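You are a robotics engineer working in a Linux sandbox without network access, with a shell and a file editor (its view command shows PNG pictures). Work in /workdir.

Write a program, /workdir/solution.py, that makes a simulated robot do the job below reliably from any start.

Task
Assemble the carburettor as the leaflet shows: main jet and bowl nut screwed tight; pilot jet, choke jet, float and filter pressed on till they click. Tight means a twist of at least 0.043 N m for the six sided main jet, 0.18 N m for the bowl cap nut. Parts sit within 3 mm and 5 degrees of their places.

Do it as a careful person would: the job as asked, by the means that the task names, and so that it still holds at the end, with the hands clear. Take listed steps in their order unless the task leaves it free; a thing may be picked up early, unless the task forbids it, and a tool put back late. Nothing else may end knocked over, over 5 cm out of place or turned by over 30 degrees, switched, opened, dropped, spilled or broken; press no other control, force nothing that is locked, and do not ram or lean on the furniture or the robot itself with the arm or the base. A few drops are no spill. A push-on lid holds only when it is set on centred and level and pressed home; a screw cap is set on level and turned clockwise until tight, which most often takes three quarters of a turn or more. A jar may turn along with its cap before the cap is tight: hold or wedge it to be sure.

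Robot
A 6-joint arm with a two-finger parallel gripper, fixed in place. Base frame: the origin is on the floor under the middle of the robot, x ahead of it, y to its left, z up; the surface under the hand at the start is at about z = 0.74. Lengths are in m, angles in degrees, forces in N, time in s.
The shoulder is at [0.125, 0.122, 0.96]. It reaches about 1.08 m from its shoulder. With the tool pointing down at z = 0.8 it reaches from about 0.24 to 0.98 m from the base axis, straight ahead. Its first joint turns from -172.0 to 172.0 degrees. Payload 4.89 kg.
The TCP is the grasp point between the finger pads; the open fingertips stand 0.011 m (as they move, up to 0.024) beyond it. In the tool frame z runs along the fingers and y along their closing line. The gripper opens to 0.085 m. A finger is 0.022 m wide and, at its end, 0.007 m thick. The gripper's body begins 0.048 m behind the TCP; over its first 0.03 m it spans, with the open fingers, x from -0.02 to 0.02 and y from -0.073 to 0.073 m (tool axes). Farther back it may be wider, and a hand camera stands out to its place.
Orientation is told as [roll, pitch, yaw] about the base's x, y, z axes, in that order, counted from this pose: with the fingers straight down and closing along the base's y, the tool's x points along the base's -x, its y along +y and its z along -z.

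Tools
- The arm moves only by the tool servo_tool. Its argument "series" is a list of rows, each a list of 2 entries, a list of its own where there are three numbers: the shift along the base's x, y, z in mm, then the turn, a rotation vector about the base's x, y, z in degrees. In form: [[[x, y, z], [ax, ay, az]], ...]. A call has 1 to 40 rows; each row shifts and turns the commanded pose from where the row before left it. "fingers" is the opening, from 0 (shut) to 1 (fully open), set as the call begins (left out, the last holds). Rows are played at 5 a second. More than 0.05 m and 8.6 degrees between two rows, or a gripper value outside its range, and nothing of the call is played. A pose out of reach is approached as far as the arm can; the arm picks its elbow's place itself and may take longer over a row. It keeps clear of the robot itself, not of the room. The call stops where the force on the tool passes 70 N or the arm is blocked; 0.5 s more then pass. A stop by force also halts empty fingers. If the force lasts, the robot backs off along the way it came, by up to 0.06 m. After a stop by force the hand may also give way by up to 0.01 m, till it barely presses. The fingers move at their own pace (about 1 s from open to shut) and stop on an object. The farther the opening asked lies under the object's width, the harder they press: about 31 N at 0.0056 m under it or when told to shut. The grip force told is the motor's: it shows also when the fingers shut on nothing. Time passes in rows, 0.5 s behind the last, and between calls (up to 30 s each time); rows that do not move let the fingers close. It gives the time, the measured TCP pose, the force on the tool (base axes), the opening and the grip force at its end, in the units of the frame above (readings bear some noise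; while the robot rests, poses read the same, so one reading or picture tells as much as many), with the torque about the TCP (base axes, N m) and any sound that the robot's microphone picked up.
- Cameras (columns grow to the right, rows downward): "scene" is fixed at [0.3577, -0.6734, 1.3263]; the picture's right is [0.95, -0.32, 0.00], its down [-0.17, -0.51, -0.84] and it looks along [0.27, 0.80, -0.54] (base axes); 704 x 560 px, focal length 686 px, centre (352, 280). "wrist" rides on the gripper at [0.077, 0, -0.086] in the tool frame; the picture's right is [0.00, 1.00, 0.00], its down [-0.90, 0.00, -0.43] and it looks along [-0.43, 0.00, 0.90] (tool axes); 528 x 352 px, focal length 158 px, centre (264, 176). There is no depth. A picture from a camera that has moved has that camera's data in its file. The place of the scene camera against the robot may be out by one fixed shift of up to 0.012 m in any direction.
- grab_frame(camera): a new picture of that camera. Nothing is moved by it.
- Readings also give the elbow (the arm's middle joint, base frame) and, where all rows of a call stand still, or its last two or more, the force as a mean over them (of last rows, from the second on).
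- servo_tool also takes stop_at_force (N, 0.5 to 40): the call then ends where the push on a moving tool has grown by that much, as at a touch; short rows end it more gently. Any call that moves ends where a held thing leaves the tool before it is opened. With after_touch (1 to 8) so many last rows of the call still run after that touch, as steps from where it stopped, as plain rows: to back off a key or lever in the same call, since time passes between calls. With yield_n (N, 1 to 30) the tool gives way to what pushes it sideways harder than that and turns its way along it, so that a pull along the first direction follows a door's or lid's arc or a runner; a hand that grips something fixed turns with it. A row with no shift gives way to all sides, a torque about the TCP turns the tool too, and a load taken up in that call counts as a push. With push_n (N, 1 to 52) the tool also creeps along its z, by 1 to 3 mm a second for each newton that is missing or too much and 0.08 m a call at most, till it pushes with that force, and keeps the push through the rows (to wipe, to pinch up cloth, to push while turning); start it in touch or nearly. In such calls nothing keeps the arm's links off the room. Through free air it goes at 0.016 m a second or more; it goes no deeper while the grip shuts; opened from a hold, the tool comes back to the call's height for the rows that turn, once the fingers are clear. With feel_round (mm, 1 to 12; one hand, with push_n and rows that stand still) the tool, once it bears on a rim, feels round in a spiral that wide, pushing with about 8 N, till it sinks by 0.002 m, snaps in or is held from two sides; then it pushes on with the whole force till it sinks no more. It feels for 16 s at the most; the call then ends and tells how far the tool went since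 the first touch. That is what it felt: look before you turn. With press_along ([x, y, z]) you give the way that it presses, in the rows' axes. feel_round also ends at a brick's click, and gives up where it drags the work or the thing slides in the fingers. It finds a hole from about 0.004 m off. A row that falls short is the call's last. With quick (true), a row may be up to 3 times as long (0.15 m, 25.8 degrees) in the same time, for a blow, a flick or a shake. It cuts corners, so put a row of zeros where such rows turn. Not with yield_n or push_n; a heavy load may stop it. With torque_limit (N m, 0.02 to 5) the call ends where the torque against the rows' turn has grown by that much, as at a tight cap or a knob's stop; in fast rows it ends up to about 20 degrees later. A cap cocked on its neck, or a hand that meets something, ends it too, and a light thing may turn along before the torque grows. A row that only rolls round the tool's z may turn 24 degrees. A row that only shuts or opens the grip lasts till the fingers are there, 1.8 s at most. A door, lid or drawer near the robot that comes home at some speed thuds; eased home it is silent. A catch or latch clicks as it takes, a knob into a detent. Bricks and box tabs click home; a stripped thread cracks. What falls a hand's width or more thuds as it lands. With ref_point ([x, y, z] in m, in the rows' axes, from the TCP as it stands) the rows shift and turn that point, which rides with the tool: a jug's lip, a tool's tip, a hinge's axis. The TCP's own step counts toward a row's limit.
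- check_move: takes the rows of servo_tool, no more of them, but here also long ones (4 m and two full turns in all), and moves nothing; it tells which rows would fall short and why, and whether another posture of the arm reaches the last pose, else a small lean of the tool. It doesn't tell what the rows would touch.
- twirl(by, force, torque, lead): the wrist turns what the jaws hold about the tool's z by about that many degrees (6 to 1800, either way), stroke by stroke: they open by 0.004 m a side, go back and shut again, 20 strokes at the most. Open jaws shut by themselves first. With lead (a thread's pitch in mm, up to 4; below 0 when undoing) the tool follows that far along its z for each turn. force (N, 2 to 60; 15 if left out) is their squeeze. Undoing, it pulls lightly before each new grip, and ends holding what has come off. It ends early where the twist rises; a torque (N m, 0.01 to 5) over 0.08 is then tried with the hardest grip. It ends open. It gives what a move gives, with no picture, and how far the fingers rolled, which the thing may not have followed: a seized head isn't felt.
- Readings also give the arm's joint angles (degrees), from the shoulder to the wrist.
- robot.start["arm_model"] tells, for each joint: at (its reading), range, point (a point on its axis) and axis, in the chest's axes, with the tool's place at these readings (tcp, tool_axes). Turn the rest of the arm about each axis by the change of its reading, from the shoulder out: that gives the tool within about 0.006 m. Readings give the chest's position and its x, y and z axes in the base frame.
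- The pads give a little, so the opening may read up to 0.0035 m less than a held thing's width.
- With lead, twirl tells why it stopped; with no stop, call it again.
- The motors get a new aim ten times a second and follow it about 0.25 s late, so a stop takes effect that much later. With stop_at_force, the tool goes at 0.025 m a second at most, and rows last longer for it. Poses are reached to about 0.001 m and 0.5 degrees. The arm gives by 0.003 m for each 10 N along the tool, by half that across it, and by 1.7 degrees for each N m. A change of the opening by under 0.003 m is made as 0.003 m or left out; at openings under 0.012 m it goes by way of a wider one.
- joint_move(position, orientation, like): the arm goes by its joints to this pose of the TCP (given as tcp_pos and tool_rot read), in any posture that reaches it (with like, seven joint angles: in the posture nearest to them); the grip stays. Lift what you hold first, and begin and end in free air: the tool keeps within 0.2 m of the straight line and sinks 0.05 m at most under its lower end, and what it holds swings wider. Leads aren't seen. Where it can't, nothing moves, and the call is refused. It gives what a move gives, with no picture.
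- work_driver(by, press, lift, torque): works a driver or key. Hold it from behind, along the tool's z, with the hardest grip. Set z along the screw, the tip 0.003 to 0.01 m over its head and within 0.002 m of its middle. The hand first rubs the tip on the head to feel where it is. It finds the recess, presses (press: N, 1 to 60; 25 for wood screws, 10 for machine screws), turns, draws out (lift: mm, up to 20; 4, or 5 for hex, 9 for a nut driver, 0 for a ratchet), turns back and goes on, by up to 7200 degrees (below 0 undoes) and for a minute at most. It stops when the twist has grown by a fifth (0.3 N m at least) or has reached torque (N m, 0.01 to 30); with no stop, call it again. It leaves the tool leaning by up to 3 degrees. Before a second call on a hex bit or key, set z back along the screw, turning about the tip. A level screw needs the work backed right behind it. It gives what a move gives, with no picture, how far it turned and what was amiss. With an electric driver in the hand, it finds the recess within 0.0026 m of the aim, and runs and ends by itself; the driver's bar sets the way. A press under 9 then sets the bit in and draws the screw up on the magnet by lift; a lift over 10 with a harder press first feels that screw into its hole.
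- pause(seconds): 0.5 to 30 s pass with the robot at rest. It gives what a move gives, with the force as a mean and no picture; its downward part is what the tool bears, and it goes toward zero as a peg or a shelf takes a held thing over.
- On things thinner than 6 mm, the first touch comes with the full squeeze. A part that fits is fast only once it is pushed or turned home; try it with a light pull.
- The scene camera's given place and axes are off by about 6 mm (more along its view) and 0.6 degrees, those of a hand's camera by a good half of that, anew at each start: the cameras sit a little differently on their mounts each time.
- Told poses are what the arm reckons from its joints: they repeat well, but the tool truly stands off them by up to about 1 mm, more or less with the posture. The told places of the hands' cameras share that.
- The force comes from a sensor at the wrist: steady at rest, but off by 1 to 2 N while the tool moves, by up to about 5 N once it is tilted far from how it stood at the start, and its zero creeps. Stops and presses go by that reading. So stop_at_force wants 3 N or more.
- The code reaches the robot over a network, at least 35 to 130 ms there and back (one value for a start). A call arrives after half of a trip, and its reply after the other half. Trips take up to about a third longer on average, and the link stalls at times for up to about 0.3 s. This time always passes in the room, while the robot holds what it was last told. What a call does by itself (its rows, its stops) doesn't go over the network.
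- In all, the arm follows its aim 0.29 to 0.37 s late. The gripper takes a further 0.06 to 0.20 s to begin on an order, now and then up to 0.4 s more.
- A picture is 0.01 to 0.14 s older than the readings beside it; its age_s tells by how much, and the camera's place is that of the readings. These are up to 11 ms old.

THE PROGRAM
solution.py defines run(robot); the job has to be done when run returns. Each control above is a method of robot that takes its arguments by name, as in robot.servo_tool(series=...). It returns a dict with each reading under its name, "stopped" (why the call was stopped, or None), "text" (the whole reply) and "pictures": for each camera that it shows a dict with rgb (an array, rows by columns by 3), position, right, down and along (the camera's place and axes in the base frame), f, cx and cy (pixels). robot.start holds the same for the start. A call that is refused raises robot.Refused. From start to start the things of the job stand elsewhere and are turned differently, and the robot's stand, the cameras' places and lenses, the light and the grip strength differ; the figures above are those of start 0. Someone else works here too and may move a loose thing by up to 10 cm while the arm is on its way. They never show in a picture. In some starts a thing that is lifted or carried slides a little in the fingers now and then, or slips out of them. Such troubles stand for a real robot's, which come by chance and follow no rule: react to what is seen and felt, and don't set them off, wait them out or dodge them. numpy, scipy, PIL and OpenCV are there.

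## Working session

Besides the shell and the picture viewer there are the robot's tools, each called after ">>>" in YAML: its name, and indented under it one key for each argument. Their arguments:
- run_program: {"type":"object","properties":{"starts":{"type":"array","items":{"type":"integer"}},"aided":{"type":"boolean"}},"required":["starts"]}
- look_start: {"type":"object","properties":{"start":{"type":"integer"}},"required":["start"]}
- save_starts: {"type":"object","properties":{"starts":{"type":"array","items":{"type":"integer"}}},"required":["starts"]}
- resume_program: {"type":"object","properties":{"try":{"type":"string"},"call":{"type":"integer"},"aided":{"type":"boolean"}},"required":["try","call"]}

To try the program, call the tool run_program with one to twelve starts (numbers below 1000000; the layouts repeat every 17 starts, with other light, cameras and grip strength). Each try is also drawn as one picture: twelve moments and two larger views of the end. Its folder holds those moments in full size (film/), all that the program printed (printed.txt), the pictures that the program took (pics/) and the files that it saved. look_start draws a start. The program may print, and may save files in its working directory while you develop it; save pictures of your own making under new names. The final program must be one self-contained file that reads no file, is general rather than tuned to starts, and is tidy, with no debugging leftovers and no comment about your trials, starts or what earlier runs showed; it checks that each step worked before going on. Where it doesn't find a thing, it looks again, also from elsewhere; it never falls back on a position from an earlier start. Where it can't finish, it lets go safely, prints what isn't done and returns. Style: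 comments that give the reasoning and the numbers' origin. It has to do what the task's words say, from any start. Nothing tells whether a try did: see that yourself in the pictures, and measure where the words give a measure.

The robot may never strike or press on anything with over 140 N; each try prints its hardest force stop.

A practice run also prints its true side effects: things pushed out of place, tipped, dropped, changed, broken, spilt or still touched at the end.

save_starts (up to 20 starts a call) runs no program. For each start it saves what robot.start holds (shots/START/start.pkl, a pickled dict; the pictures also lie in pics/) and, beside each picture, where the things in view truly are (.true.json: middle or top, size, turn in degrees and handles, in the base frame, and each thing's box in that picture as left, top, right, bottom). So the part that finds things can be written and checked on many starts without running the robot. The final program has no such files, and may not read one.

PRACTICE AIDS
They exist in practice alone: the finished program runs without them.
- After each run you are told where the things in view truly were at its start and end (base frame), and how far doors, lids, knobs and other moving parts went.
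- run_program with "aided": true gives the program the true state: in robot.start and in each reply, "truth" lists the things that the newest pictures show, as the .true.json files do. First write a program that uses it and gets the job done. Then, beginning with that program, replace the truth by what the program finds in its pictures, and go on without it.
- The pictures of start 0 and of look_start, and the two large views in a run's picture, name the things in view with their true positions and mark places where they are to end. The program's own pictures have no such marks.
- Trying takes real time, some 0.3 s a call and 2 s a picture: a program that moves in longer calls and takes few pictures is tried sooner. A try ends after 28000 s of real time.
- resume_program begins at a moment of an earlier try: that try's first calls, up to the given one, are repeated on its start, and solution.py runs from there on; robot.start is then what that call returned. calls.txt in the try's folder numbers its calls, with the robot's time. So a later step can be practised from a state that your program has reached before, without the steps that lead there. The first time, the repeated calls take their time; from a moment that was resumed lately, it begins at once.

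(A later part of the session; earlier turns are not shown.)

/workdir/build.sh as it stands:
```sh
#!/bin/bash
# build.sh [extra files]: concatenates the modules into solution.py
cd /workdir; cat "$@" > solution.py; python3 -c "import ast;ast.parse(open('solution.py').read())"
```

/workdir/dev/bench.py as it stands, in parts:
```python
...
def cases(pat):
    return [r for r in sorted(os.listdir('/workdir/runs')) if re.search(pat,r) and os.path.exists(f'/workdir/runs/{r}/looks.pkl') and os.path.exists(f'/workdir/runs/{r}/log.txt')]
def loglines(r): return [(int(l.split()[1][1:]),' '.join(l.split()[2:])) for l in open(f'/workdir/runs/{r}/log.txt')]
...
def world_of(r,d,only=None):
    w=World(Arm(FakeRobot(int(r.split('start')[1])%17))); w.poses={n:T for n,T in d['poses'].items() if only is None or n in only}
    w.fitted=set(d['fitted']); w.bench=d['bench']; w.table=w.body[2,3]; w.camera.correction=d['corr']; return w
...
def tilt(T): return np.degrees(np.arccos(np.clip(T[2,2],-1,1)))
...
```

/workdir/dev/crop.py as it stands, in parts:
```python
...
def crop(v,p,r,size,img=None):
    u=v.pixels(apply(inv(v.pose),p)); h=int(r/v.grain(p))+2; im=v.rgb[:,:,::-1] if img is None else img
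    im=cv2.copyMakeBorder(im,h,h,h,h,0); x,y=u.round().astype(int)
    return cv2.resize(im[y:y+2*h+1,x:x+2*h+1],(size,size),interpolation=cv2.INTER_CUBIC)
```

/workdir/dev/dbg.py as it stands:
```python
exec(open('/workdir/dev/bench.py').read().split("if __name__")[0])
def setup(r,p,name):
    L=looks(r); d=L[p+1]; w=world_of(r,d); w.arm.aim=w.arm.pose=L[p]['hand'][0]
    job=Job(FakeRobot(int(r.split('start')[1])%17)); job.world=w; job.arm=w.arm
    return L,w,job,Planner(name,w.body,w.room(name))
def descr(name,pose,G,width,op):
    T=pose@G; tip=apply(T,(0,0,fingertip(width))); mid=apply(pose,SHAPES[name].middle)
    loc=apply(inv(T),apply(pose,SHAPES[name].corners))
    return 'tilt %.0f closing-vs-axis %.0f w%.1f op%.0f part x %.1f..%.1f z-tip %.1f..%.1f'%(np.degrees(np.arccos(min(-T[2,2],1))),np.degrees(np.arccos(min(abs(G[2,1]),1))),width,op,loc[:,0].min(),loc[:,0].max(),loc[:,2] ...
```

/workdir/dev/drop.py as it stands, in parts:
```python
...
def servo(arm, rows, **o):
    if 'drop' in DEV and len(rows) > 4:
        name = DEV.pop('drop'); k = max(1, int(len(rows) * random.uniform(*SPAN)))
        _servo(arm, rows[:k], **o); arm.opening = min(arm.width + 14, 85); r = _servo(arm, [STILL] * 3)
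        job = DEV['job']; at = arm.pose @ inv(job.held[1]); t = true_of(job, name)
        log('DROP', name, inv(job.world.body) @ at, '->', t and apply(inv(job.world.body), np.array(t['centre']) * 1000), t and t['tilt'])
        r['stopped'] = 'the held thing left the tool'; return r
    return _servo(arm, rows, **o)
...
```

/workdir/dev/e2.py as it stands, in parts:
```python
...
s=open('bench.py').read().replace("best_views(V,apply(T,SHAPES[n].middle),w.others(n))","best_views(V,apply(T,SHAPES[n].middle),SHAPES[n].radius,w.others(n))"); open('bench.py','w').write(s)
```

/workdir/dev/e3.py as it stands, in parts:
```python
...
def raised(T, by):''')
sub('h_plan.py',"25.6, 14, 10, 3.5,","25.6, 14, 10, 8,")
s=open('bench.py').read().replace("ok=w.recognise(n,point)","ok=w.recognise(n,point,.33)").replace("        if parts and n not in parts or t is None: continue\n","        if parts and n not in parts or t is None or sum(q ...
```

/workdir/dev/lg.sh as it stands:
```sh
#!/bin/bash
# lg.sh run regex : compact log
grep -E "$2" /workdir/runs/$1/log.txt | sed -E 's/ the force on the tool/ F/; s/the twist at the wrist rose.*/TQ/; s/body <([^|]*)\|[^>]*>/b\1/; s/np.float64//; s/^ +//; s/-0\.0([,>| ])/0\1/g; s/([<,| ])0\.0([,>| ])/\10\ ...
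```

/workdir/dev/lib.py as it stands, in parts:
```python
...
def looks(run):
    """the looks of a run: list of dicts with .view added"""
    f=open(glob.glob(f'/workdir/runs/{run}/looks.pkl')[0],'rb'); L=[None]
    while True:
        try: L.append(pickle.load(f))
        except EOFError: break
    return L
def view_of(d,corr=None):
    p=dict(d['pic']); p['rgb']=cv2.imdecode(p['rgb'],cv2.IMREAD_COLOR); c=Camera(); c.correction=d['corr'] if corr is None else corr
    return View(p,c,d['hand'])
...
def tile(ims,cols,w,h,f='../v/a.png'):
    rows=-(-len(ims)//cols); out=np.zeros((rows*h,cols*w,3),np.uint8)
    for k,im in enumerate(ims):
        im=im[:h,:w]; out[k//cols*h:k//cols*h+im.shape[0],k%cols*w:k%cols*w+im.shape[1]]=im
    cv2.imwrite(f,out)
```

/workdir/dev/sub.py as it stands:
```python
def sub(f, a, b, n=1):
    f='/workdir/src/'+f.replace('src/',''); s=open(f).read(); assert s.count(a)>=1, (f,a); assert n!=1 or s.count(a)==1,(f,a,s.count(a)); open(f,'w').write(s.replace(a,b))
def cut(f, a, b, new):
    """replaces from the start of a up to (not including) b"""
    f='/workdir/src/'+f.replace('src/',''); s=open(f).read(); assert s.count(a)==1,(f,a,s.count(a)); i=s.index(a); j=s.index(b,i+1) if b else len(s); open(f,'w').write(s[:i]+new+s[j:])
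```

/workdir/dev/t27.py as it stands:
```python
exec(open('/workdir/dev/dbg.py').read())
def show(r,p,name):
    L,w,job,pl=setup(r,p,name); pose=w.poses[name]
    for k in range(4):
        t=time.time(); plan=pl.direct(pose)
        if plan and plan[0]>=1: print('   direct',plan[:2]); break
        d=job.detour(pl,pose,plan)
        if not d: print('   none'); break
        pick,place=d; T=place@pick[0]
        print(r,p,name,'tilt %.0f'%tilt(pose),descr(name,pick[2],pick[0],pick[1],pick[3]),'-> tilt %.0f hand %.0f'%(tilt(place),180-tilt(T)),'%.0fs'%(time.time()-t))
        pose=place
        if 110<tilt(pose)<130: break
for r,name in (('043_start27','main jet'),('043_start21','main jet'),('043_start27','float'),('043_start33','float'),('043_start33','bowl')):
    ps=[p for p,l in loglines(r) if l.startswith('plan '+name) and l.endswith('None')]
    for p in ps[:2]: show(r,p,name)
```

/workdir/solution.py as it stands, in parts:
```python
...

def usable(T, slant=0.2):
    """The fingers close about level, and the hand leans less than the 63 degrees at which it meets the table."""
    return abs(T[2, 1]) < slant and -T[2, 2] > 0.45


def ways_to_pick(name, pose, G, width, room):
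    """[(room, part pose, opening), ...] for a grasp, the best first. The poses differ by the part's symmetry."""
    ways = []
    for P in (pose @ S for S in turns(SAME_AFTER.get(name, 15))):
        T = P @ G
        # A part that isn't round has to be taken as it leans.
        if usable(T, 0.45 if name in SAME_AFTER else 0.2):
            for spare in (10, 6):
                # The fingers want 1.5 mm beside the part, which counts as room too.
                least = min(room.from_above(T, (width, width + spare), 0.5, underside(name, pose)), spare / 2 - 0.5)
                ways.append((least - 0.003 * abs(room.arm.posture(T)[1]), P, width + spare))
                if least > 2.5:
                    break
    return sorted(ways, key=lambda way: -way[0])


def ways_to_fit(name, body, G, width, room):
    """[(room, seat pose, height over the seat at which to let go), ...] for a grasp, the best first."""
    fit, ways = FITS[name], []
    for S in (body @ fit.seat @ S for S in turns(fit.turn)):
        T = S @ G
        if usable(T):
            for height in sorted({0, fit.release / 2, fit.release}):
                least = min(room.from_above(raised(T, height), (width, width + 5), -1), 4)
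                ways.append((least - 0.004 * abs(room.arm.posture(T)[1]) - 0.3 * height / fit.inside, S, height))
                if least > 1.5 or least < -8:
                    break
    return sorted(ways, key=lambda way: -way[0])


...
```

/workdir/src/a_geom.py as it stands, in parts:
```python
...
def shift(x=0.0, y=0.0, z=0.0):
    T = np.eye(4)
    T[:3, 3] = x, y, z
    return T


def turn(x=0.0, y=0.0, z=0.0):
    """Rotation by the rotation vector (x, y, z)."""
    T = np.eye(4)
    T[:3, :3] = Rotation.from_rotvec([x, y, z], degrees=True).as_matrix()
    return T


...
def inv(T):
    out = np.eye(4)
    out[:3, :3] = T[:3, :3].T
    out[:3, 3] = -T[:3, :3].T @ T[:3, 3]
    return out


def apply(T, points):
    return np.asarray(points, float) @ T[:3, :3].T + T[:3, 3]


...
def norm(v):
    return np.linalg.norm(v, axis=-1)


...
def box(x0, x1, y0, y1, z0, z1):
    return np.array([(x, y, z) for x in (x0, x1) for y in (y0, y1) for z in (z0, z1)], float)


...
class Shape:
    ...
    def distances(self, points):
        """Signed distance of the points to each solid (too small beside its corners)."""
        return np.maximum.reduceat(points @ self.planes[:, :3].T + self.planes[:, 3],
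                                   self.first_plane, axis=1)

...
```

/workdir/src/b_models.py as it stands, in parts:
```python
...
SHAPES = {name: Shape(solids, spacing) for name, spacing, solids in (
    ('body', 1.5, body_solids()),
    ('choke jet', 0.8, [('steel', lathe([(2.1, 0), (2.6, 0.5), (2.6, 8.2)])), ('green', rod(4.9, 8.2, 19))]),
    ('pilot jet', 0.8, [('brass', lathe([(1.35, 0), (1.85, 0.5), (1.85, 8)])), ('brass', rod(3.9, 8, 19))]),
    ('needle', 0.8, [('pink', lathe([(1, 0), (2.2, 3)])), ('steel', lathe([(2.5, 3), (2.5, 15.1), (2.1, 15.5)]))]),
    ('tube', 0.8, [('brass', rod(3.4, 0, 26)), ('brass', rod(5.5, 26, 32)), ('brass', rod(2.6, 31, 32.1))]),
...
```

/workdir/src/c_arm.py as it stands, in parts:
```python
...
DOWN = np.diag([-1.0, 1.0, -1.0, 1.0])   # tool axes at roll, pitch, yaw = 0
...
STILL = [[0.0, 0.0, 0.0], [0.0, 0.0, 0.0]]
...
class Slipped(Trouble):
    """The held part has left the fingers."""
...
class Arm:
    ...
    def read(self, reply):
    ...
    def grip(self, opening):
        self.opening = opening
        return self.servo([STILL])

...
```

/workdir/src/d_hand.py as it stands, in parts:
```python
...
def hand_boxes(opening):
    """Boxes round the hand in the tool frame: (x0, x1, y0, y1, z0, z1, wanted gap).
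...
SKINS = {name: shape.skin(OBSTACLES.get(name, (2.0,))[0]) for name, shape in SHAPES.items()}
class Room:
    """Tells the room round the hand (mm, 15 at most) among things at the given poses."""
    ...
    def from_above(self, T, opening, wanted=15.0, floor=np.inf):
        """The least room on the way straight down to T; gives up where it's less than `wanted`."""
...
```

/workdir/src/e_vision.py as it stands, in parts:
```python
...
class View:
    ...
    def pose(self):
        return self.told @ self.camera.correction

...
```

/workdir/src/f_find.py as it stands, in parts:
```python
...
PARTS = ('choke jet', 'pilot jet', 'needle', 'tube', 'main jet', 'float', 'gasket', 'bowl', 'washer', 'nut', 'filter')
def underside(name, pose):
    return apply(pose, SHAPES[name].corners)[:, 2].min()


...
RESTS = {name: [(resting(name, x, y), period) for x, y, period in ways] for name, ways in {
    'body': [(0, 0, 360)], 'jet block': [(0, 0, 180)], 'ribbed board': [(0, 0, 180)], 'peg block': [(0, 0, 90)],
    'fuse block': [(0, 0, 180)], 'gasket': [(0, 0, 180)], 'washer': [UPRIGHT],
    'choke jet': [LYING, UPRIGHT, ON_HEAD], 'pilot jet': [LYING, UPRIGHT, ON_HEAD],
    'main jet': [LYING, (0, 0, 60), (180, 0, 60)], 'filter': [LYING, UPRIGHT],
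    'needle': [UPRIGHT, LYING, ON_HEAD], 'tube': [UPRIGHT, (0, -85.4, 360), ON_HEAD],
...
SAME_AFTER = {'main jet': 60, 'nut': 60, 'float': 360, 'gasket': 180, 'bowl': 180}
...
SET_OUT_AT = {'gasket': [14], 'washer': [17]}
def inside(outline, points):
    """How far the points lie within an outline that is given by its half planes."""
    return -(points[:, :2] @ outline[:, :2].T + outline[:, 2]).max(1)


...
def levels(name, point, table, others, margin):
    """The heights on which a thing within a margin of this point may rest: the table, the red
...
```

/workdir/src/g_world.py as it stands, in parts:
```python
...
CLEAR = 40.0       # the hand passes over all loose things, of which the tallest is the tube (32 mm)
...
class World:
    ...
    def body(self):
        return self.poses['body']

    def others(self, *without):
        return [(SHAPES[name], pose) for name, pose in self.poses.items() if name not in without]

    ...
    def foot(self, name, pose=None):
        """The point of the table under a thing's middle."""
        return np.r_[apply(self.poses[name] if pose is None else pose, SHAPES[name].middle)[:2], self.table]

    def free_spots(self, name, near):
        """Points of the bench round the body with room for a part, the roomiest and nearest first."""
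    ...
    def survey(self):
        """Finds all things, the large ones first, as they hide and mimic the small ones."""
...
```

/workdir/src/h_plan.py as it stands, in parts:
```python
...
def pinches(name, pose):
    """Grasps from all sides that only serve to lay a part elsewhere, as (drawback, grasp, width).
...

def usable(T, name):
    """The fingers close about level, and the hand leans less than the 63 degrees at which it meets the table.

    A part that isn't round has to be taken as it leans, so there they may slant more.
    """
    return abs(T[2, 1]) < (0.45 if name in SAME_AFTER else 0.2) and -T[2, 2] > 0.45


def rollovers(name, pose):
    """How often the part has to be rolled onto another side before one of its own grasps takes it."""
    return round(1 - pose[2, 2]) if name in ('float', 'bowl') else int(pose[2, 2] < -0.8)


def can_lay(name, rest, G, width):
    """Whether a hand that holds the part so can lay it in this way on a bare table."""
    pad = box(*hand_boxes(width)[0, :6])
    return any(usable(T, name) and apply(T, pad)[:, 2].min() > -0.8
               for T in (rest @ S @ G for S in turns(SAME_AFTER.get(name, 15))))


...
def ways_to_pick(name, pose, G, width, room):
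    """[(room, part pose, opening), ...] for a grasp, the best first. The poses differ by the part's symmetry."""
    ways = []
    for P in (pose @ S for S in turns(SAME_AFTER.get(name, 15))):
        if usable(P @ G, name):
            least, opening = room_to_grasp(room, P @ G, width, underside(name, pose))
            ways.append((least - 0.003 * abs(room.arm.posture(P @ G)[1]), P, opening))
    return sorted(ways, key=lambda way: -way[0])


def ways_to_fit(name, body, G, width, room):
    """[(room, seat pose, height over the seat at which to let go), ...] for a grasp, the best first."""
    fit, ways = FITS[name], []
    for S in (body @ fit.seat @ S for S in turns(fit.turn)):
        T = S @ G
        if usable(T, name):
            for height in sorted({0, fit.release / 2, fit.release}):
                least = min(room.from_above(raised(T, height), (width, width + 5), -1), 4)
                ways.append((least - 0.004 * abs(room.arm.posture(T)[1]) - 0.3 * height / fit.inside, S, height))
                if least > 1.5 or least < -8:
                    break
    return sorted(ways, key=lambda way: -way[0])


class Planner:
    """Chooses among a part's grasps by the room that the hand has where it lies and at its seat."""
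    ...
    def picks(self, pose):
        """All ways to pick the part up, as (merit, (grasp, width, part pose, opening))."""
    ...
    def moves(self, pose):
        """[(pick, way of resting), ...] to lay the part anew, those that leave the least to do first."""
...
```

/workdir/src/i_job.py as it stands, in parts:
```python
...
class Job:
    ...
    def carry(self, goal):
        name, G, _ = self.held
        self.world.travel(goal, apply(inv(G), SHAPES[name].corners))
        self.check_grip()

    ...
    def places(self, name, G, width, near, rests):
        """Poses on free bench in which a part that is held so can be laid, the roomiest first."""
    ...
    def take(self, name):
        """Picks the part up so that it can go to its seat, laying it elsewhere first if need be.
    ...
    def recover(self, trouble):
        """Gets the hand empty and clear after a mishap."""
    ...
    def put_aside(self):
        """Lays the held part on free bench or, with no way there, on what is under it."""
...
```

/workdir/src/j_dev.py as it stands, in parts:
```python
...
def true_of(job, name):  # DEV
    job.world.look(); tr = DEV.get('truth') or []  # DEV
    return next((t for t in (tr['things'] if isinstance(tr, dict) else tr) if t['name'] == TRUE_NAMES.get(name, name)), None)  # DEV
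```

```bash
cd /workdir && python3 - <<'E'
import sys; sys.path.insert(0,'dev')
from sub import sub, cut
cut('h_plan.py','def usable(T','def rollovers(','''def usable(T, slant=0.2):
    """The fingers close about level, and the hand leans less than the 63 degrees at which it meets the table."""
    return abs(T[2, 1]) < slant and -T[2, 2] > 0.45


''')
sub('h_plan.py','any(usable(T, name) and','any(usable(T) and')
sub('h_plan.py','        if usable(T, name):','        if usable(T):')
sub('h_plan.py','        if usable(P @ G, name):','''        # A part that isn't round has to be taken as it leans.
        if usable(P @ G, 0.45 if name in SAME_AFTER else 0.2):''')
E
cd dev; python3 t27.py | tail -8; cat x*.py | head -0; ls; grep -l experiment x*.py | tail -2 | xargs tail -n 30
```

```text
043_start33 134 float tilt 90 tilt 45 closing-vs-axis 90 w39.6 op44 part x -17.4..25.5 z-tip -27.8..15.2 -> tilt 0 hand 45 17s
   direct (np.float64(4.185604554911471), 0)
043_start33 361 bowl tilt 180 tilt 45 closing-vs-axis 90 w58.2 op68 part x -37.6..31.3 z-tip -42.3..26.6 -> tilt 90 hand 45 15s
043_start33 361 bowl tilt 90 tilt 45 closing-vs-axis 90 w58.2 op68 part x -30.1..38.8 z-tip -49.7..19.2 -> tilt 0 hand 45 3s
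   direct (np.float64(4.399679334283072), 0)
043_start33 369 bowl tilt 180 tilt 45 closing-vs-axis 90 w58.2 op68 part x -31.3..37.6 z-tip -42.3..26.6 -> tilt 90 hand 45 10s
043_start33 369 bowl tilt 90 tilt 45 closing-vs-axis 90 w58.2 op68 part x -30.1..38.8 z-tip -49.7..19.2 -> tilt 0 hand 45 3s
   direct (np.float64(4.399679334283072), 0)
base0.py
bench.py
body.pkl
body2.pkl
c1.py
cal.pkl
cands.pkl
crop.py
dbg.py
drop.py
e1.py
e10.py
e11.py
e2.py
e3.py
e4.py
e5.py
e6.py
e7.py
e8.py
e9.py
fitlib.py
gather.py
hov.py
lg.sh
lib.py
m1.py
m2.py
m3.py
m4.py
m5.py
mont.py
parts.pkl
resume.txt
sh.py
slides.py
stock0.pkl
stock1.pkl
stock10.pkl
stock11.pkl
stock12.pkl
stock13.pkl
stock14.pkl
stock15.pkl
stock16.pkl
stock2.pkl
stock3.pkl
stock4.pkl
stock5.pkl
stock6.pkl
stock7.pkl
stock8.pkl
stock9.pkl
sub.py
t1.py
t10.py
t11.py
t12.py
t13.py
t14.py
t15.py
t16.py
t17.py
t18.py
t19.py
t2.py
t20.py
t21.py
t22.py
t23.py
t24.py
t25.py
t26.py
t27.py
t28.py
t29.py
t3.py
t30.py
t4.py
t5.py
t6.py
t7.py
t8.py
t9.py
util.py
x0.py
x1.py
x2.py
x3.py
==> x0.py <==
        a.move(T,rest=2)
def mkarm(robot):
    if 'arm_model' not in robot.start:
        import pickle
        s=pickle.load(open('/workdir/shots/0/start.pkl','rb')); robot.start['arm_model']=s['arm_model']
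    a=Arm(robot); a.opening=a.width if robot.start['grasp_force']<5 else 0
    return a
def pick(a,w,n,G,wd,extra=8,z=900,sq=0):
    T=P[n]@G; a.opening=min(wd+extra,85); hop(a,up(T,8),z); settle(a,up(T,8))
    a.move(T,stop_at_force=4); a.grip(sq); say(a,n[:6]+'G',P[n],G)
    G2=inv(P[n])@a.pose; G2[:3,3]-=G2[:3,1]*(G2[:3,1]@(G2[:3,3]-G[:3,3])); G2[:3,:3]=G[:3,:3]
    a.move(up(T,40)); w.poses.pop(n)
    return G2
def best(w,cands,wd,without=()):
    room=w.obstacles(without); sc=[room(T,wd,table=False) for T in cands]; k=int(np.argmax(sc)); print('best',k,round(sc[k],1)); return k
def press(a,w,n,S,top,F):
    c=[S@top_grasp(top-1,0,y,0) for y in range(0,360,15)]
    k=best(w,c,0,[n]); T=up(c[k],1)
    a.opening=0; hop(a,up(T,6),900); settle(a,up(T,6))
    a.move(up(T,-5),stop_at_force=4); say(a,'touch',T)
    for f in F:
        a.servo([STILL]*8,push_n=f); say(a,'push%d'%f,T)
    a.aim=a.pose; a.move(up(T,30))
def feel(a,S,G,F=12,r=3):
    a.servo([STILL]*3,push_n=F,feel_round=r,press_along=[0,0,-1]); a.aim=a.pose; say(a,'feel',S,G)
def place(a,w,n,S,G,wd,depth,F=10,hover=4,z=920,off=(0,0)):
    T=shift(*off,0)@S@G
    hop(a,up(T,depth+hover),z); settle(a,up(T,depth+hover)); say(a,'over',S,G); snap(a)
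    a.move(up(T,-1),stop_at_force=F); say(a,'in',S,G); snap(a)
    return T

==> x3.py <==
    for tilt, asks in ((15, (24, 23.3, 22.6, 21)), (45, (24, 23.3, 22.6, 21))):
        t = true_of(job, 'washer'); print(t['centre'], t['tilt'])
        c = np.array(t['centre'])*1000
        P = shift(c[0], c[1], 740) @ turn(z=lean_and_yaw(arm.pose)[1])
        room = w.room('washer')
        T = max((P @ G for s in range(0,360,30) for G, _ in grasps(30, 0, tilt=tilt, along=11, spin=s)), key=lambda T: room(T, 30, table=False) - 0.01*norm(rotvec(T@inv(arm.pose))))
        arm.opening = 30
        w.travel(raised(T, 40)); arm.settle(raised(T, 6))
        arm.lower(T[2,3]-4, 4, 1.2); say(job, 'touch', (arm.pose-T)[:3,3])
        for ask in asks:
            arm.grip(30); arm.grip(ask); arm.servo([STILL]*2); say(job, 'shut', ask, (arm.pose-T)[2,3])
            if arm.reply['grasp_force'] > 2: break
        try:
            arm.move(raised(arm.aim, 15), step=5); say(job, 'lift')
            t = true_of(job, 'washer'); print('  ', t and (t['centre'], t['tilt']))
            arm.move(raised(T, 1), step=5)
        except Trouble as e: print(e)
        arm.grip(34); arm.move(raised(arm.aim, 30))
    P = w.poses['ribbed board']
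    T = P @ grasps(32, 14, spin=0)[0][0]
    T = max((T, T @ turn(z=180)), key=lambda T: w.room('ribbed board')(T, 40, table=False))
    arm.opening = 24
    w.travel(raised(T, 40)); arm.settle(raised(T, 6)); arm.lower(T[2,3]-4, 3, 1.2); say(job, 'rib top', (arm.pose-T)[2,3])
    T = arm.pose
    for d in (1, 2, 3, 4):
        arm.grip(38); arm.settle(raised(T, -d))
        for ask in (31.5, 30):
            arm.grip(38); arm.grip(ask); arm.servo([STILL]*2); say(job, 'depth', d, ask, (arm.pose-T)[2,3])
    arm.grip(40); arm.move(raised(arm.aim, 30))
    raise Trouble('end')
```

```bash
cd /workdir && cat > dev/juggle.py <<'E'
import random
def _get(job, name):
    patience, t0 = 10, job.arm.reply['time']
    while patience > 0:
        try:
            job.take(name); t = true_of(job, name); P = job.arm.pose @ inv(job.held[1])
            e = t and norm(np.array(t['centre']) * 1000 - apply(P, SHAPES[name].middle))
            log('GOT', name, 'err', e, 'tilt true', t and t['tilt'], 'believed %.0f' % np.degrees(np.arccos(np.clip(P[2, 2], -1, 1))), 'patience', patience, 'time %.0f' % (job.arm.reply['time'] - t0)); return True
        except (Trouble, job.arm.robot.Refused) as trouble:
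            log('TROUBLE', name, trouble); patience -= 5 if isinstance(trouble, Lost) else 1; job.recover(trouble)
    log('GIVEN UP', name); return False
def _drop(job, name):
    w, arm = job.world, job.arm; G = job.held[1]; load = apply(inv(G), SHAPES[name].corners)
    room = Room(arm, w.table + CLEAR - 12, w.poses)
    for _ in range(500):
        p = apply(w.body, (random.uniform(-130, 30), random.uniform(-200, 200), random.uniform(45, 110)))
        T = shift(*p) @ turn(z=random.uniform(0, 360)) @ turn(x=random.uniform(*TILT) * (name in ('bowl', 'float') and random.random() < .5)) @ turn(y=random.uniform(*TILT)) @ DOWN
        if -T[2, 2] > .5 and room(T, arm.width + 14, load) > 10 and norm((T - w.body)[:2, 3]) > 70: break
    job.carry(T); at = arm.pose @ inv(G); arm.grip(min(arm.width + 14, 85)); arm.servo([STILL] * 3); t = true_of(job, name)
    log('DROP', name, inv(w.body) @ at, '->', t and apply(inv(w.body), np.array(t['centre']) * 1000), t and t['tilt'])
    job.recover(Slipped())
def assemble(job):
    job.world.survey()
    for name, n in JUGGLE:
        job.views = job.last_seen = job.seated = None
        try:
            while _get(job, name):
                n -= 1
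                if n < 0: job.put_aside(); break
                try: _drop(job, name)
                except Trouble as e: log('drop failed', e); job.recover(e)
        except Trouble as e: log('aside failed', e); job.recover(e)
Job.assemble = assemble
TILT = (-55, 55)
JUGGLE = [('float', 3), ('bowl', 3), ('nut', 3), ('main jet', 3)]
E
./build.sh src/[a-j]_*.py dev/juggle.py
```

```text
(no output)
```

>>> run_program:
  starts: [5,13]
  aided: true

```text
start 5: the program ran to its end; ended at 2317 s after 881 calls; force stops 0; side effects: none; picture: runs/045_start5/film.png
truly, at the start (base frame, m): emulsion tube middle [0.729, 0.017, 0.756], turned 70.0 degrees; bowl gasket middle [0.541, -0.14, 0.755], turned -99.0 degrees; drilled float bowl middle [0.73, -0.211, 0.756], turned 101.0 degrees; fibre washer middle [0.608, 0.151, 0.758], turned -84.0 degrees; pilot jet middle [0.496, 0.044, 0.744], turned 86.0 degrees; choke jet middle [0.527, 0.017, 0.745], turned -107.0 degrees; six sided main jet middle [0.571, 0.269, 0.744], turned -148.0 degrees; twin float middle [0.753, 0.198, 0.749], turned -84.0 degrees; bowl cap nut middle [0.5, -0.279, 0.751], turned 23.0 degrees; fuel filter middle [0.621, -0.299, 0.751], turned 125.0 degrees; ribbed board middle [0.541, -0.14, 0.747], turned -99.0 degrees; peg block middle [0.673, -0.341, 0.748], turned -86.0 degrees
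truly, at the end (base frame, m): emulsion tube middle [0.729, 0.017, 0.756], turned 70.0 degrees; bowl gasket middle [0.57, 0.044, 0.741], turned -105.0 degrees; drilled float bowl middle [0.711, -0.22, 0.756], turned 180.0 degrees; fibre washer middle [0.606, 0.155, 0.757], turned -87.0 degrees; six sided main jet middle [0.69, 0.22, 0.744], turned 89.0 degrees; twin float middle [0.499, 0.042, 0.749], turned 122.0 degrees; jet block middle [0.578, 0.193, 0.748], turned -84.0 degrees; carburettor leaflet middle [0.919, 0.007, 0.873], turned -87.0 degrees
Not fitted: choke jet, pilot jet, needle, tube, main jet, float, gasket, bowl, washer, nut, filter

start 13: the program ran to its end; ended at 2296 s after 689 calls; force stops 0; side effects: none; picture: runs/045_start13/film.png
truly, at the start (base frame, m): emulsion tube middle [0.688, -0.072, 0.756], turned -28.0 degrees; bowl gasket middle [0.349, -0.375, 0.755], turned -145.0 degrees; drilled float bowl middle [0.452, -0.264, 0.756], turned 30.0 degrees; fibre washer middle [0.572, -0.238, 0.758], turned -142.0 degrees; pilot jet middle [0.693, -0.302, 0.744], turned 70.0 degrees; choke jet middle [0.652, -0.318, 0.745], turned -122.0 degrees; six sided main jet middle [0.49, -0.357, 0.75], turned 135.0 degrees; twin float middle [0.778, -0.296, 0.749], turned -136.0 degrees; bowl cap nut middle [0.341, -0.531, 0.751], turned -49.0 degrees; fuel filter middle [0.491, -0.464, 0.751], turned 150.0 degrees; jet block middle [0.592, -0.191, 0.748], turned -142.0 degrees
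truly, at the end (base frame, m): emulsion tube middle [0.688, -0.072, 0.756], turned -28.0 degrees; bowl gasket middle [0.332, -0.354, 0.751], turned -140.0 degrees; drilled float bowl middle [0.396, -0.467, 0.756], turned 180.0 degrees; fibre washer middle [0.572, -0.238, 0.758], turned -142.0 degrees; pilot jet middle [0.693, -0.302, 0.744], turned 70.0 degrees; choke jet middle [0.652, -0.318, 0.745], turned -122.0 degrees; six sided main jet middle [0.49, -0.357, 0.75], turned 135.0 degrees; twin float middle [0.47, -0.4, 0.755], turned -11.0 degrees; bowl cap nut middle [0.777, -0.199, 0.751], turned -90.0 degrees; fuel filter middle [0.41, -0.579, 0.751], turned 42.0 degrees; ribbed board middle [0.349, -0.375, 0.747], turned -145.0 degrees; jet block middle [0.592, -0.191, 0.748], turned -142.0 degrees; carburettor leaflet middle [0.674, -0.591, 0.873], turned -137.0 degrees; peg block middle [0.374, -0.601, 0.748], turned -135.0 degrees; ten amp fuse middle [0.221, -0.631, 0.759], turned -135.0 degrees; fifteen amp fuse middle [0.26, -0.67, 0.759], turned -135.0 degrees
Not fitted: choke jet, pilot jet, needle, tube, main jet, float, gasket, bowl, washer, nut, filter
```

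```bash
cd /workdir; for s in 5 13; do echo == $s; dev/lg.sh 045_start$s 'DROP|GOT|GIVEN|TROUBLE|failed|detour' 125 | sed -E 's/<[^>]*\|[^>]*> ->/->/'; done
```

```text
== 5
114 p28 GOT float err 0.95 tilt true 0 believed 0 patience 10 time 23
120 p29 DROP float -> 31.4,101.0,8.9 180
143 p34 detour <704.0,172.3,762.4|-46.7,80.9,46.7>
213 p38 detour <708.8,220.7,740.1|0,0.0,30.0>
288 p45 GOT float err 0.53 tilt true 0 believed 0 patience 10 time 165
299 p46 DROP float -> -41.2,-99.7,8.9 0
396 p60 GOT float err 0.09 tilt true 0 believed 0 patience 10 time 95
407 p61 DROP float -> -151.6,87.6,8.9 0
566 p84 detour <709.4,140.7,740.1|0,0.0,0>
585 p85 TROUBLE float the fingers met something above it
736 p107 detour <709.4,140.7,740.1|0,0.0,0>
753 p108 TROUBLE float the fingers met something above it
812 p118 TROUBLE float the hand has no room to take it
1011 p140 detour <709.4,140.7,740.1|0,0.0,0>
1028 p141 TROUBLE float the fingers met something above it
1276 p181 TROUBLE float it was not found on the bench
1359 p193 detour <709.4,140.7,740.1|0,0.0,0>
1372 p194 TROUBLE float the fingers met something above it
1374 p194 GIVEN UP float
1399 p199 GOT bowl err 0.55 tilt true 0 believed 0 patience 10 time 25
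1410 p200 DROP bowl -> -50.5,136.3,20.9 9
1442 p206 TROUBLE bowl the fingers met something above it
1468 p209 TROUBLE bowl the fingers met something above it
1495 p212 TROUBLE bowl the fingers met something above it
1522 p217 GOT bowl err 0.52 tilt true 11 believed 11 patience 7 time 110
1533 p218 DROP bowl -> -38.3,-146.8,15.9 0
1576 p228 GOT bowl err 0.33 tilt true 0 believed 0 patience 10 time 40
1584 p229 DROP bowl -> 20.5,-196.9,15.9 0
1643 p241 GOT bowl err 0.51 tilt true 0 believed 1 patience 10 time 57
1681 p248 GOT nut err 0.31 tilt true 0 believed 0 patience 10 time 25
1691 p249 DROP nut -> 20.7,190.1,10.9 90
1719 p257 GOT nut err 0.62 tilt true 90 believed 90 patience 10 time 27
1730 p258 DROP nut -> -67.2,-105.7,10.9 90
1755 p265 detour <542.0,-260.5,751.1|0,-90.0,0>
1816 p272 GOT nut err 0.61 tilt true 90 believed 90 patience 10 time 84
1827 p273 DROP nut -> -45.2,-116.7,10.9 90
1857 p282 detour <542.1,-300.5,751.1|0,-90.0,0>
1952 p291 GOT nut err 0.76 tilt true 90 believed 90 patience 10 time 123
1980 p293 detour <715.7,140.0,744.6|0,-90.0,0>
2046 p300 GOT main jet err 0.63 tilt true 90 believed 90 patience 10 time 78
2054 p301 DROP main jet -> -149.0,-33.4,3.9 90
2116 p315 GOT main jet err 0.18 tilt true 90 believed 90 patience 10 time 59
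2124 p316 DROP main jet -> -15.6,96.2,3.9 90
2144 p321 detour <694.9,103.1,744.6|23.5,-87.8,23.5>
2215 p328 GOT main jet err 0.32 tilt true 90 believed 90 patience 10 time 89
2225 p329 DROP main jet -> -83.5,146.4,3.9 90
2240 p334 detour <695.3,260.0,744.6|0,-90.0,0>
2301 p341 GOT main jet err 0.57 tilt true 90 believed 90 patience 10 time 75
== 13
119 p28 GOT float err 0.59 tilt true 0 believed 0 patience 10 time 24
127 p29 DROP float -> -87.3,-16.0,8.6 0
151 p34 detour <749.0,-225.9,740.4|0,0.0,0>
248 p41 GOT float err 0.73 tilt true 0 believed 0 patience 10 time 120
258 p42 DROP float -> -2.5,-78.3,12.6 167
320 p49 TROUBLE float the hand has no room to take it
381 p53 TROUBLE float the hand has no room to take it
442 p57 TROUBLE float the hand has no room to take it
504 p61 TROUBLE float the hand has no room to take it
575 p65 TROUBLE float the hand has no room to take it
639 p69 TROUBLE float the hand has no room to take it
704 p73 TROUBLE float the hand has no room to take it
764 p77 TROUBLE float the hand has no room to take it
821 p81 TROUBLE float the hand has no room to take it
883 p85 TROUBLE float the hand has no room to take it
899 p85 GIVEN UP float
920 p90 GOT bowl err 1.01 tilt true 0 believed 0 patience 10 time 21
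929 p91 DROP bowl -> -62.0,-151.7,15.6 0
983 p103 GOT bowl err 0.35 tilt true 0 believed 0 patience 10 time 52
992 p104 DROP bowl -> -174.4,-189.1,22.6 163
1227 p147 detour <268.4,-481.6,740.4|0,0.0,180.0>
1267 p151 detour <240.2,-509.9,740.4|0,0.0,180.0>
1325 p158 GOT bowl err 0.52 tilt true 0 believed 0 patience 10 time 330
1335 p159 DROP bowl -> -10.3,-138.4,15.6 0
1410 p171 GOT bowl err 0.89 tilt true 0 believed 0 patience 10 time 73
1447 p178 GOT nut err 1.00 tilt true 0 believed 0 patience 10 time 27
1455 p179 DROP nut -> -96.4,42.7,10.6 90
1470 p184 detour <477.7,-283.4,751.4|0,-90.0,0>
1536 p191 GOT nut err 0.70 tilt true 90 believed 90 patience 10 time 79
1545 p192 DROP nut -> 11.9,145.2,10.6 90
1560 p197 detour <746.3,-184.2,751.4|0,-90.0,0>
1619 p204 GOT nut err 0.54 tilt true 90 believed 90 patience 10 time 71
1625 p205 DROP nut -> 31.7,157.9,10.6 180
1640 p210 detour <749.0,-216.7,762.0|0,-155.9,90.0>
1711 p217 GOT nut err 0.45 tilt true 90 believed 90 patience 10 time 84
1757 p221 detour <441.1,-306.3,744.9|46.7,-80.9,46.7>
1787 p222 TROUBLE main jet the fingers met something above it
1810 p224 detour <444.3,-311.7,744.9|0,-90.0,0>
1840 p224 TROUBLE main jet the hand met something on its way
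1864 p226 detour <443.4,-308.6,744.9|23.5,-87.8,23.5>
1897 p226 TROUBLE main jet the hand met something on its way
1918 p228 detour <441.1,-306.3,744.9|46.7,-80.9,46.7>
1955 p229 TROUBLE main jet the fingers met something above it
1977 p231 detour <441.1,-306.3,744.9|46.7,-80.9,46.7>
2011 p232 TROUBLE main jet the fingers met something above it
2034 p234 detour <441.1,-306.3,744.9|46.7,-80.9,46.7>
2069 p235 TROUBLE main jet the fingers met something above it
2091 p237 detour <441.1,-306.3,744.9|46.7,-80.9,46.7>
2128 p238 TROUBLE main jet the fingers met something above it
2151 p240 detour <441.1,-306.3,744.9|46.7,-80.9,46.7>
2185 p241 TROUBLE main jet the fingers met something above it
2207 p243 detour <444.3,-311.7,744.9|0,-90.0,0>
2237 p243 TROUBLE main jet the hand met something on its way
2261 p245 detour <441.1,-306.3,744.9|46.7,-80.9,46.7>
2292 p246 TROUBLE main jet the fingers met something above it
2294 p246 GIVEN UP main jet
```

```bash
cd /workdir; dev/lg.sh 045_start5 '.' 150 | awk '$1>295 && $1<600' | grep -v 'hinge\|lifted'; dev/lg.sh 045_start5 '.' 150 | awk '$1>1405 && $1<1525' | grep -v 'hinge\|lifted\|rim'
```

```text
299 p46 DROP float <-52.0,-104.9,70.4|-2.2,6.2,-143.8> -> -41.2,-99.7,8.9 0
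299 p47 SLIP float <-52.0,-104.9,70.4|-2.1,6.3,-144.3> TRUE 10.7,5.3,-70.8 tilt 0
318 p51   see float [0.36, 0.3, 0.22, 0.18]
356 p55   see float [0.4, 0.35, 0.2, 0.19]
356 p55   gone? gasket
378 p57 plan float <609.4,-140.2,740.1|0,0,-86.1> ((1.2), 0)
387 p58 last look float 0.38 TRUE 0.3,0.3,-0.4 tilt 0
393 p58 at part <0.2,0,-0.4|0,-0.3,0> None
395 p58 grip float 45.90 25.40
396 p60 GOT float err 0.09 tilt true 0 believed 0 patience 10 time 95
407 p61 DROP float <-127.4,111.5,76.6|19.5,61.0,133.6> -> -151.6,87.6,8.9 0
407 p62 SLIP float <-127.4,111.5,76.6|19.5,61.0,133.6> TRUE -28.5,-30.2,-73.2 tilt 0
434 p66   see float [0.32, 0.28, 0.23, 0.21]
468 p70   see float [0.38, 0.34, 0.26, 0.22]
535 p80   see float [0.4, 0.36, 0.27, 0.24]
535 p80   gone? gasket
552 p82   gone? pilot jet
566 p83 LAG <2.9,-0.3,0.5|0,-0.1,0.1> -0.5,-0.2,1.2 False
566 p84 plan float <496.4,46.2,740.1|0,0,124.3> ((0.1), 0)
566 p84 detour <709.4,140.7,740.1|0,0.0,0>
582 p85 last look float 0.43 TRUE 1.0,0.4,-0.4 tilt 0
585 p85 at part <-6.3,0.4,-13.7|-0.2,0,0>  F
585 p85 TROUBLE float the fingers met something above it
593 p87   see float [0.4, 0.36, 0.25, 0.22]
1410 p200 DROP bowl <-62.2,116.2,77.6|13.3,-29.3,133.2> -> -50.5,136.3,20.9 9
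1410 p201 SLIP bowl <-62.2,116.2,77.7|13.3,-29.3,133.2> TRUE 11.4,26.7,-70.9 tilt 9
1425 p205   see bowl [0.3, 0.23, 0.18, 0.17]
1425 p205   leaning 0.31 0.57 <598.5,98.3,746.7|6.7,-8.1,119.3>
1425 p205 plan bowl <598.5,98.3,746.7|6.7,-8.1,119.3> ((4.4), 0)
1440 p206 last look bowl 0.58 TRUE 0.1,0,-1.0 tilt 9
1442 p206 at part <-0.1,0.2,-8.9|0.4,-0.1,0.3>  F
1442 p206 TROUBLE bowl the fingers met something above it
1449 p208   see bowl [0.33, 0.29, 0.23, 0.21]
1449 p208   leaning 0.38 0.66 <596.7,102.6,747.0|7.3,-8.9,115.3>
1449 p208 plan bowl <596.7,102.6,747.0|7.3,-8.9,115.3> ((4.1), 0)
1465 p209 last look bowl 0.53 TRUE 0,-0.1,-0.3 tilt 10
1468 p209 at part <1.0,-2.8,-14.5|0,0,0.1>  F
1468 p209 TROUBLE bowl the fingers met something above it
1477 p211   see bowl [0.17, 0.16, 0.14, 0.13]
1477 p211   leaning 0.17 0.57 <595.6,104.7,747.0|8.0,-9.0,112.7>
1477 p211 plan bowl <595.6,104.7,747.0|8.0,-9.0,112.7> ((4.4), 0)
1491 p212 last look bowl 0.61 TRUE 0,0.1,-0.3 tilt 10
1495 p212 at part <-0.7,2.0,-13.1|0.2,-0.1,0.2>  F
1495 p212 TROUBLE bowl the fingers met something above it
1502 p214   see bowl [0.27, 0.24, 0.23, 0.2]
1502 p214   leaning 0.33 0.63 <595.1,106.8,747.3|8.6,-9.4,110.1>
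1502 p214 plan bowl <595.1,106.8,747.3|8.6,-9.4,110.1> ((4.3), 2)
1514 p215 last look bowl 0.43 TRUE 0.5,0.1,-0.6 tilt 11
1519 p215 at part <-0.1,0.4,-0.5|-0.1,0.1,0> None
1521 p215 grip bowl 66.00 26.10
1522 p217 GOT bowl err 0.52 tilt true 11 believed 11 patience 7 time 110
```

```bash
cd /workdir/dev; cat > t31.py <<'E'
exec(open('/workdir/dev/dbg.py').read())
ims=[]
for r,n,ps in (('045_start5','float',(47,49,59,62,64,84)),('045_start5','bowl',(204,205,206)),('045_start13','float',(44,48,49))):
  L=looks(r)
  for p in ps:
    t=tru(L[p],n)
    ims.append(crop(view_of(L[p]),np.array(t['centre'])*1000,70,300) if t else cv2.resize(view_of(L[p]).rgb[:,:,::-1],(300,200)))
tile(ims,4,300,300)
E
python3 t31.py
```

```text
(no output)
```

View /workdir/v/a.png

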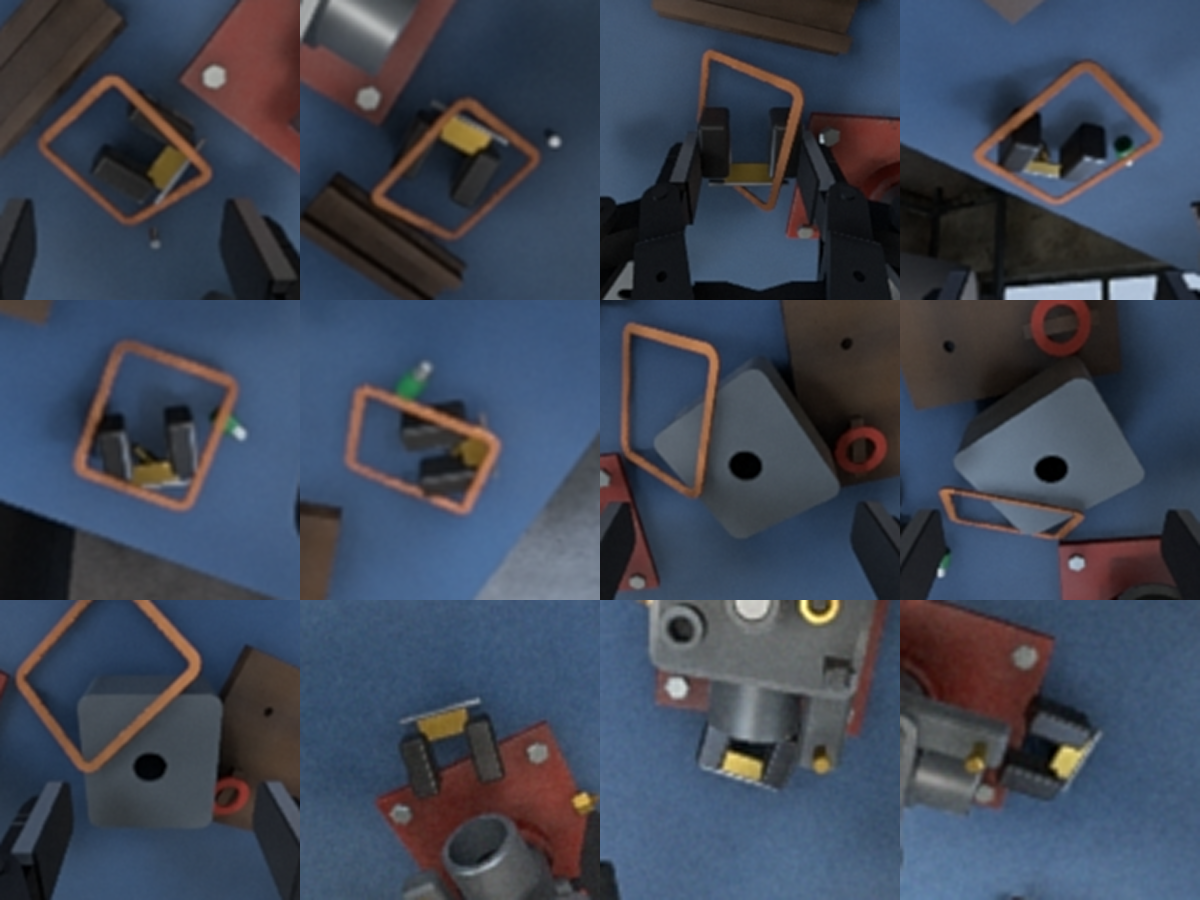

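```bash
cd /workdir/dev; ./lg.sh 045_start13 '.' 150 | awk '$1>255 && $1<330'; cat > t28.py <<'E'
exec(open('/workdir/dev/dbg.py').read())
name='float'; L,w,job,pl=setup('045_start13',49,name); pose=w.poses[name]
print(inv(w.body)@pose)
P=sorted(pl.picks(pose),key=lambda p:-p[0]); print(len(P))
M=pl.moves(pose); print(len(M),'moves at',(inv(w.body)@pose)[:3,3])
for pick,rest in M[:8]+M[60:64]:
    P=list(islice(job.places(name,*pick[:2],pose[:3,3],[rest]),24))
    T=rest[0]@pick[0]
    print('  ',descr(name,pick[2],pick[0],pick[1],pick[3]),'rest %.0f'%tilt(rest[0]),len(P),'hand %.0f'%(180-tilt(T)),apply(T,box(*hand_boxes(pick[1])[0,:6]))[:,2].min().round(1), T[2,1].round(2))
print(w.free_spots(name,pose[:3,3]))
E
python3 t28.py
```

```text
258 p42 DROP float <6.6,-83.9,76.8|28.8,-18.5,20.2> -> -2.5,-78.3,12.6 167
258 p43 SLIP float <6.6,-83.9,76.9|28.8,-18.5,20.2> TRUE 2.6,13.1,-71.7 tilt 167
289 p47   see float [0.45, 0.4, 0.31, 0.29]
289 p47   hinge -2.44
289 p47   gone? filter
320 p49 plan float <479.7,-437.2,759.0|-157.0,88.1,0> None
320 p49 TROUBLE float the hand has no room to take itTraceback (most recent call last):
  File "/workdir/dev/t28.py", line 2, in <module>
    name='float'; L,w,job,pl=setup('045_start13',49,name); pose=w.poses[name]
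                                                                ~~~~~~~^^^^^^
KeyError: 'float'
```

```bash
cd /workdir/dev; sed -i "s/setup('045_start13',49,name)/setup('045_start13',48,name)/" t28.py; python3 t28.py; ./lg.sh 045_start13 'plan float|leaning|see float' 150 | awk '$1>330 && $1<600'
```

```text
[[  0.97  -0.24  -0.    -1.85]
 [ -0.24  -0.97   0.   -79.27]
 [ -0.    -0.    -1.    18.6 ]
 [  0.     0.     0.     1.  ]]
0
0 moves at [ -1.85 -79.27  18.6 ]
[array([ 749.03, -226.59,  740.43]), array([ 268.45, -481.62,  740.43]), array([ 395.71, -467.35,  740.43]), array([ 226.06, -524.09,  740.43]), array([ 424.05, -523.89,  740.43]), array([ 282.68, -580.6 ,  740.43])]
357 p51   see float [0.45, 0.4, 0.28, 0.28]
381 p53 plan float <479.9,-436.8,759.0|-158.9,84.6,0> None
416 p55   see float [0.45, 0.41, 0.3, 0.28]
442 p57 plan float <479.6,-436.5,759.0|-159.2,84.0,0> None
475 p59   see float [0.45, 0.41, 0.31, 0.3]
504 p61 plan float <480.1,-436.7,759.0|-158.7,84.8,0> None
541 p63   see float [0.45, 0.41, 0.31, 0.28]
575 p65 plan float <479.7,-436.9,759.0|-157.3,87.5,0> None
```

```bash
cd /workdir/dev; cat > t28.py <<'E'
exec(open('/workdir/dev/dbg.py').read())
name='float'; L,w,job,pl=setup('045_start13',48,name); pose=w.poses[name]
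print({n:(inv(w.body)@T)[:3,3].round().tolist() for n,T in w.poses.items()})
rows=[]
for d,G,width in pinches(name,pose):
    T=pose@G; rows.append((pl.room.from_above(T,(width,width+4),-50,underside(name,pose)),d,G,width))
rows.sort(key=lambda r:-r[0]); print(len(rows))
for r,d,G,width in rows[:8]:
    T=pose@G; per={n:round(Room(w.arm,w.table,{n:P}).from_above(T,(width,width+4),-50,underside(name,pose)),1) for n,P in w.poses.items() if n!=name}
    print('%.1f %.1f'%(r,d),descr(name,pose,G,width,0),{n:float(v) for n,v in per.items() if v<3},(inv(w.body)@T)[:3,1:3].T.round(1).tolist())
E
python3 t28.py
```

```text
{'body': [0.0, 0.0, 0.0], 'leaflet': [149.0, -52.0, 0.0], 'other leaflet': [143.0, -682.0, 0.0], 'jet block': [-98.0, 174.0, 0.0], 'bowl': [-143.0, 23.0, 0.0], 'peg block': [40.0, -271.0, -0.0], 'gasket': [-138.0, -129.0, 14.0], 'ribbed board': [-138.0, -129.0, 0.0], 'filter': [0.0, -97.0, 11.0], 'washer': [-77.0, 127.0, 17.0], 'nut': [-33.0, -245.0, 0.0], 'choke jet': [39.0, 117.0, 5.0], 'tube': [-112.0, 325.0, 0.0], 'pilot jet': [49.0, 175.0, 4.0], 'main jet': [-58.0, -16.0, 10.0], 'needle': [92.0, 5.0, -0.0], 'fuse block': [-21.0, -445.0, -0.0], 'float': [-2.0, -79.0, 19.0]}
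341
-1.4 1.2 tilt 25 closing-vs-axis 90 w52.2 op0 part x -20.4..33.9 z-tip -22.7..12.9 {'body': -1.4, 'filter': 2.5} [[-1.0, -0.3, 0.0], [-0.1, 0.4, -0.9]]
-1.4 1.2 tilt 25 closing-vs-axis 90 w52.2 op0 part x -33.9..20.4 z-tip -22.7..12.9 {'body': -1.4, 'filter': 2.5} [[1.0, 0.3, -0.0], [-0.1, 0.4, -0.9]]
-1.5 1.4 tilt 45 closing-vs-axis 90 w52.2 op0 part x -16.7..30.2 z-tip -27.2..17.4 {'body': -1.5, 'filter': -1.4} [[-1.0, -0.3, 0.0], [-0.2, 0.7, -0.7]]
-1.5 1.4 tilt 45 closing-vs-axis 90 w52.2 op0 part x -30.2..16.7 z-tip -27.2..17.4 {'body': -1.5, 'filter': -1.4} [[1.0, 0.3, -0.0], [-0.2, 0.7, -0.7]]
-2.1 1.6 tilt 45 closing-vs-axis 90 w57.1 op0 part x -20.3..28.3 z-tip -26.7..21.0 {'body': -2.1, 'filter': 1.9} [[-0.9, -0.5, 0.0], [-0.4, 0.6, -0.7]]
-2.1 1.6 tilt 45 closing-vs-axis 90 w57.1 op0 part x -28.3..20.3 z-tip -26.7..21.0 {'body': -2.1, 'filter': 1.9} [[0.9, 0.5, -0.0], [-0.4, 0.6, -0.7]]
-2.2 1.4 tilt 45 closing-vs-axis 90 w49.9 op0 part x -9.3..33.3 z-tip -29.5..10.0 {'body': -0.7, 'filter': -2.2} [[-1.0, -0.0, 0.0], [-0.0, 0.7, -0.7]]
-2.2 1.4 tilt 45 closing-vs-axis 90 w49.9 op0 part x -33.3..9.3 z-tip -29.5..10.0 {'body': -0.7, 'filter': -2.2} [[1.0, 0.0, -0.0], [-0.0, 0.7, -0.7]]
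```

```bash
cd /workdir/dev; cat > t32.py <<'E'
exec(open('/workdir/dev/dbg.py').read())
from multiprocessing import Pool
def one(r):
    rng=np.random.default_rng(hash(r)%1000); L=looks(r); out=[]
    for name in PARTS:
        ps=[p for p,l in loglines(r) if l.startswith('plan '+name)]
        if not ps: continue
        d=L[ps[0]+1]; w=world_of(r,d)
        if name not in w.poses: continue
        start=w.foot(name); others=w.others(name); pl=Planner(name,w.body,w.room(name)); n=0
        while n<10:
            p=start+(w.body[:3,3]-start)*rng.uniform(0,1)**1.5+np.r_[rng.normal(0,35,2),0]
            if inside(w.bench[1],p[None])[0]<5: continue
            rest,_=RESTS[name][0 if rng.random()<.3 else rng.integers(len(RESTS[name]))]
            if name in ('needle','tube') and rest[2,2]>.9: rest=RESTS[name][1][0]
            z=max(levels(name,p,w.table,others,0)-{w.table+h for h in SET_OUT_AT.get(name,())} or {w.table})
            pose=shift(*p[:2],z)@turn(z=rng.uniform(0,360))@rest; skin=apply(pose,SKINS[name])
            if any(s.distances(apply(inv(T),skin)).min()<-0.2 for s,T in others): continue
            n+=1; ok=next(pl.picks(pose),None) is not None
            out.append((name,ok,(inv(w.body)@pose)[:3,3].round().tolist(),round(tilt(pose))))
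    return out
if __name__=='__main__':
    with Pool(2) as P: R=sum(P.map(one,cases('^042')),[])
    for name in PARTS:
        r=[x for x in R if x[0]==name]; print(name,sum(not x[1] for x in r),'/',len(r),[x[2:] for x in r if not x[1]][:7])
E
time python3 t32.py
```

```text
Still running in the background as job /tmp/bash_jobs.1000/1fcea8d686bf (pid 9905).
```

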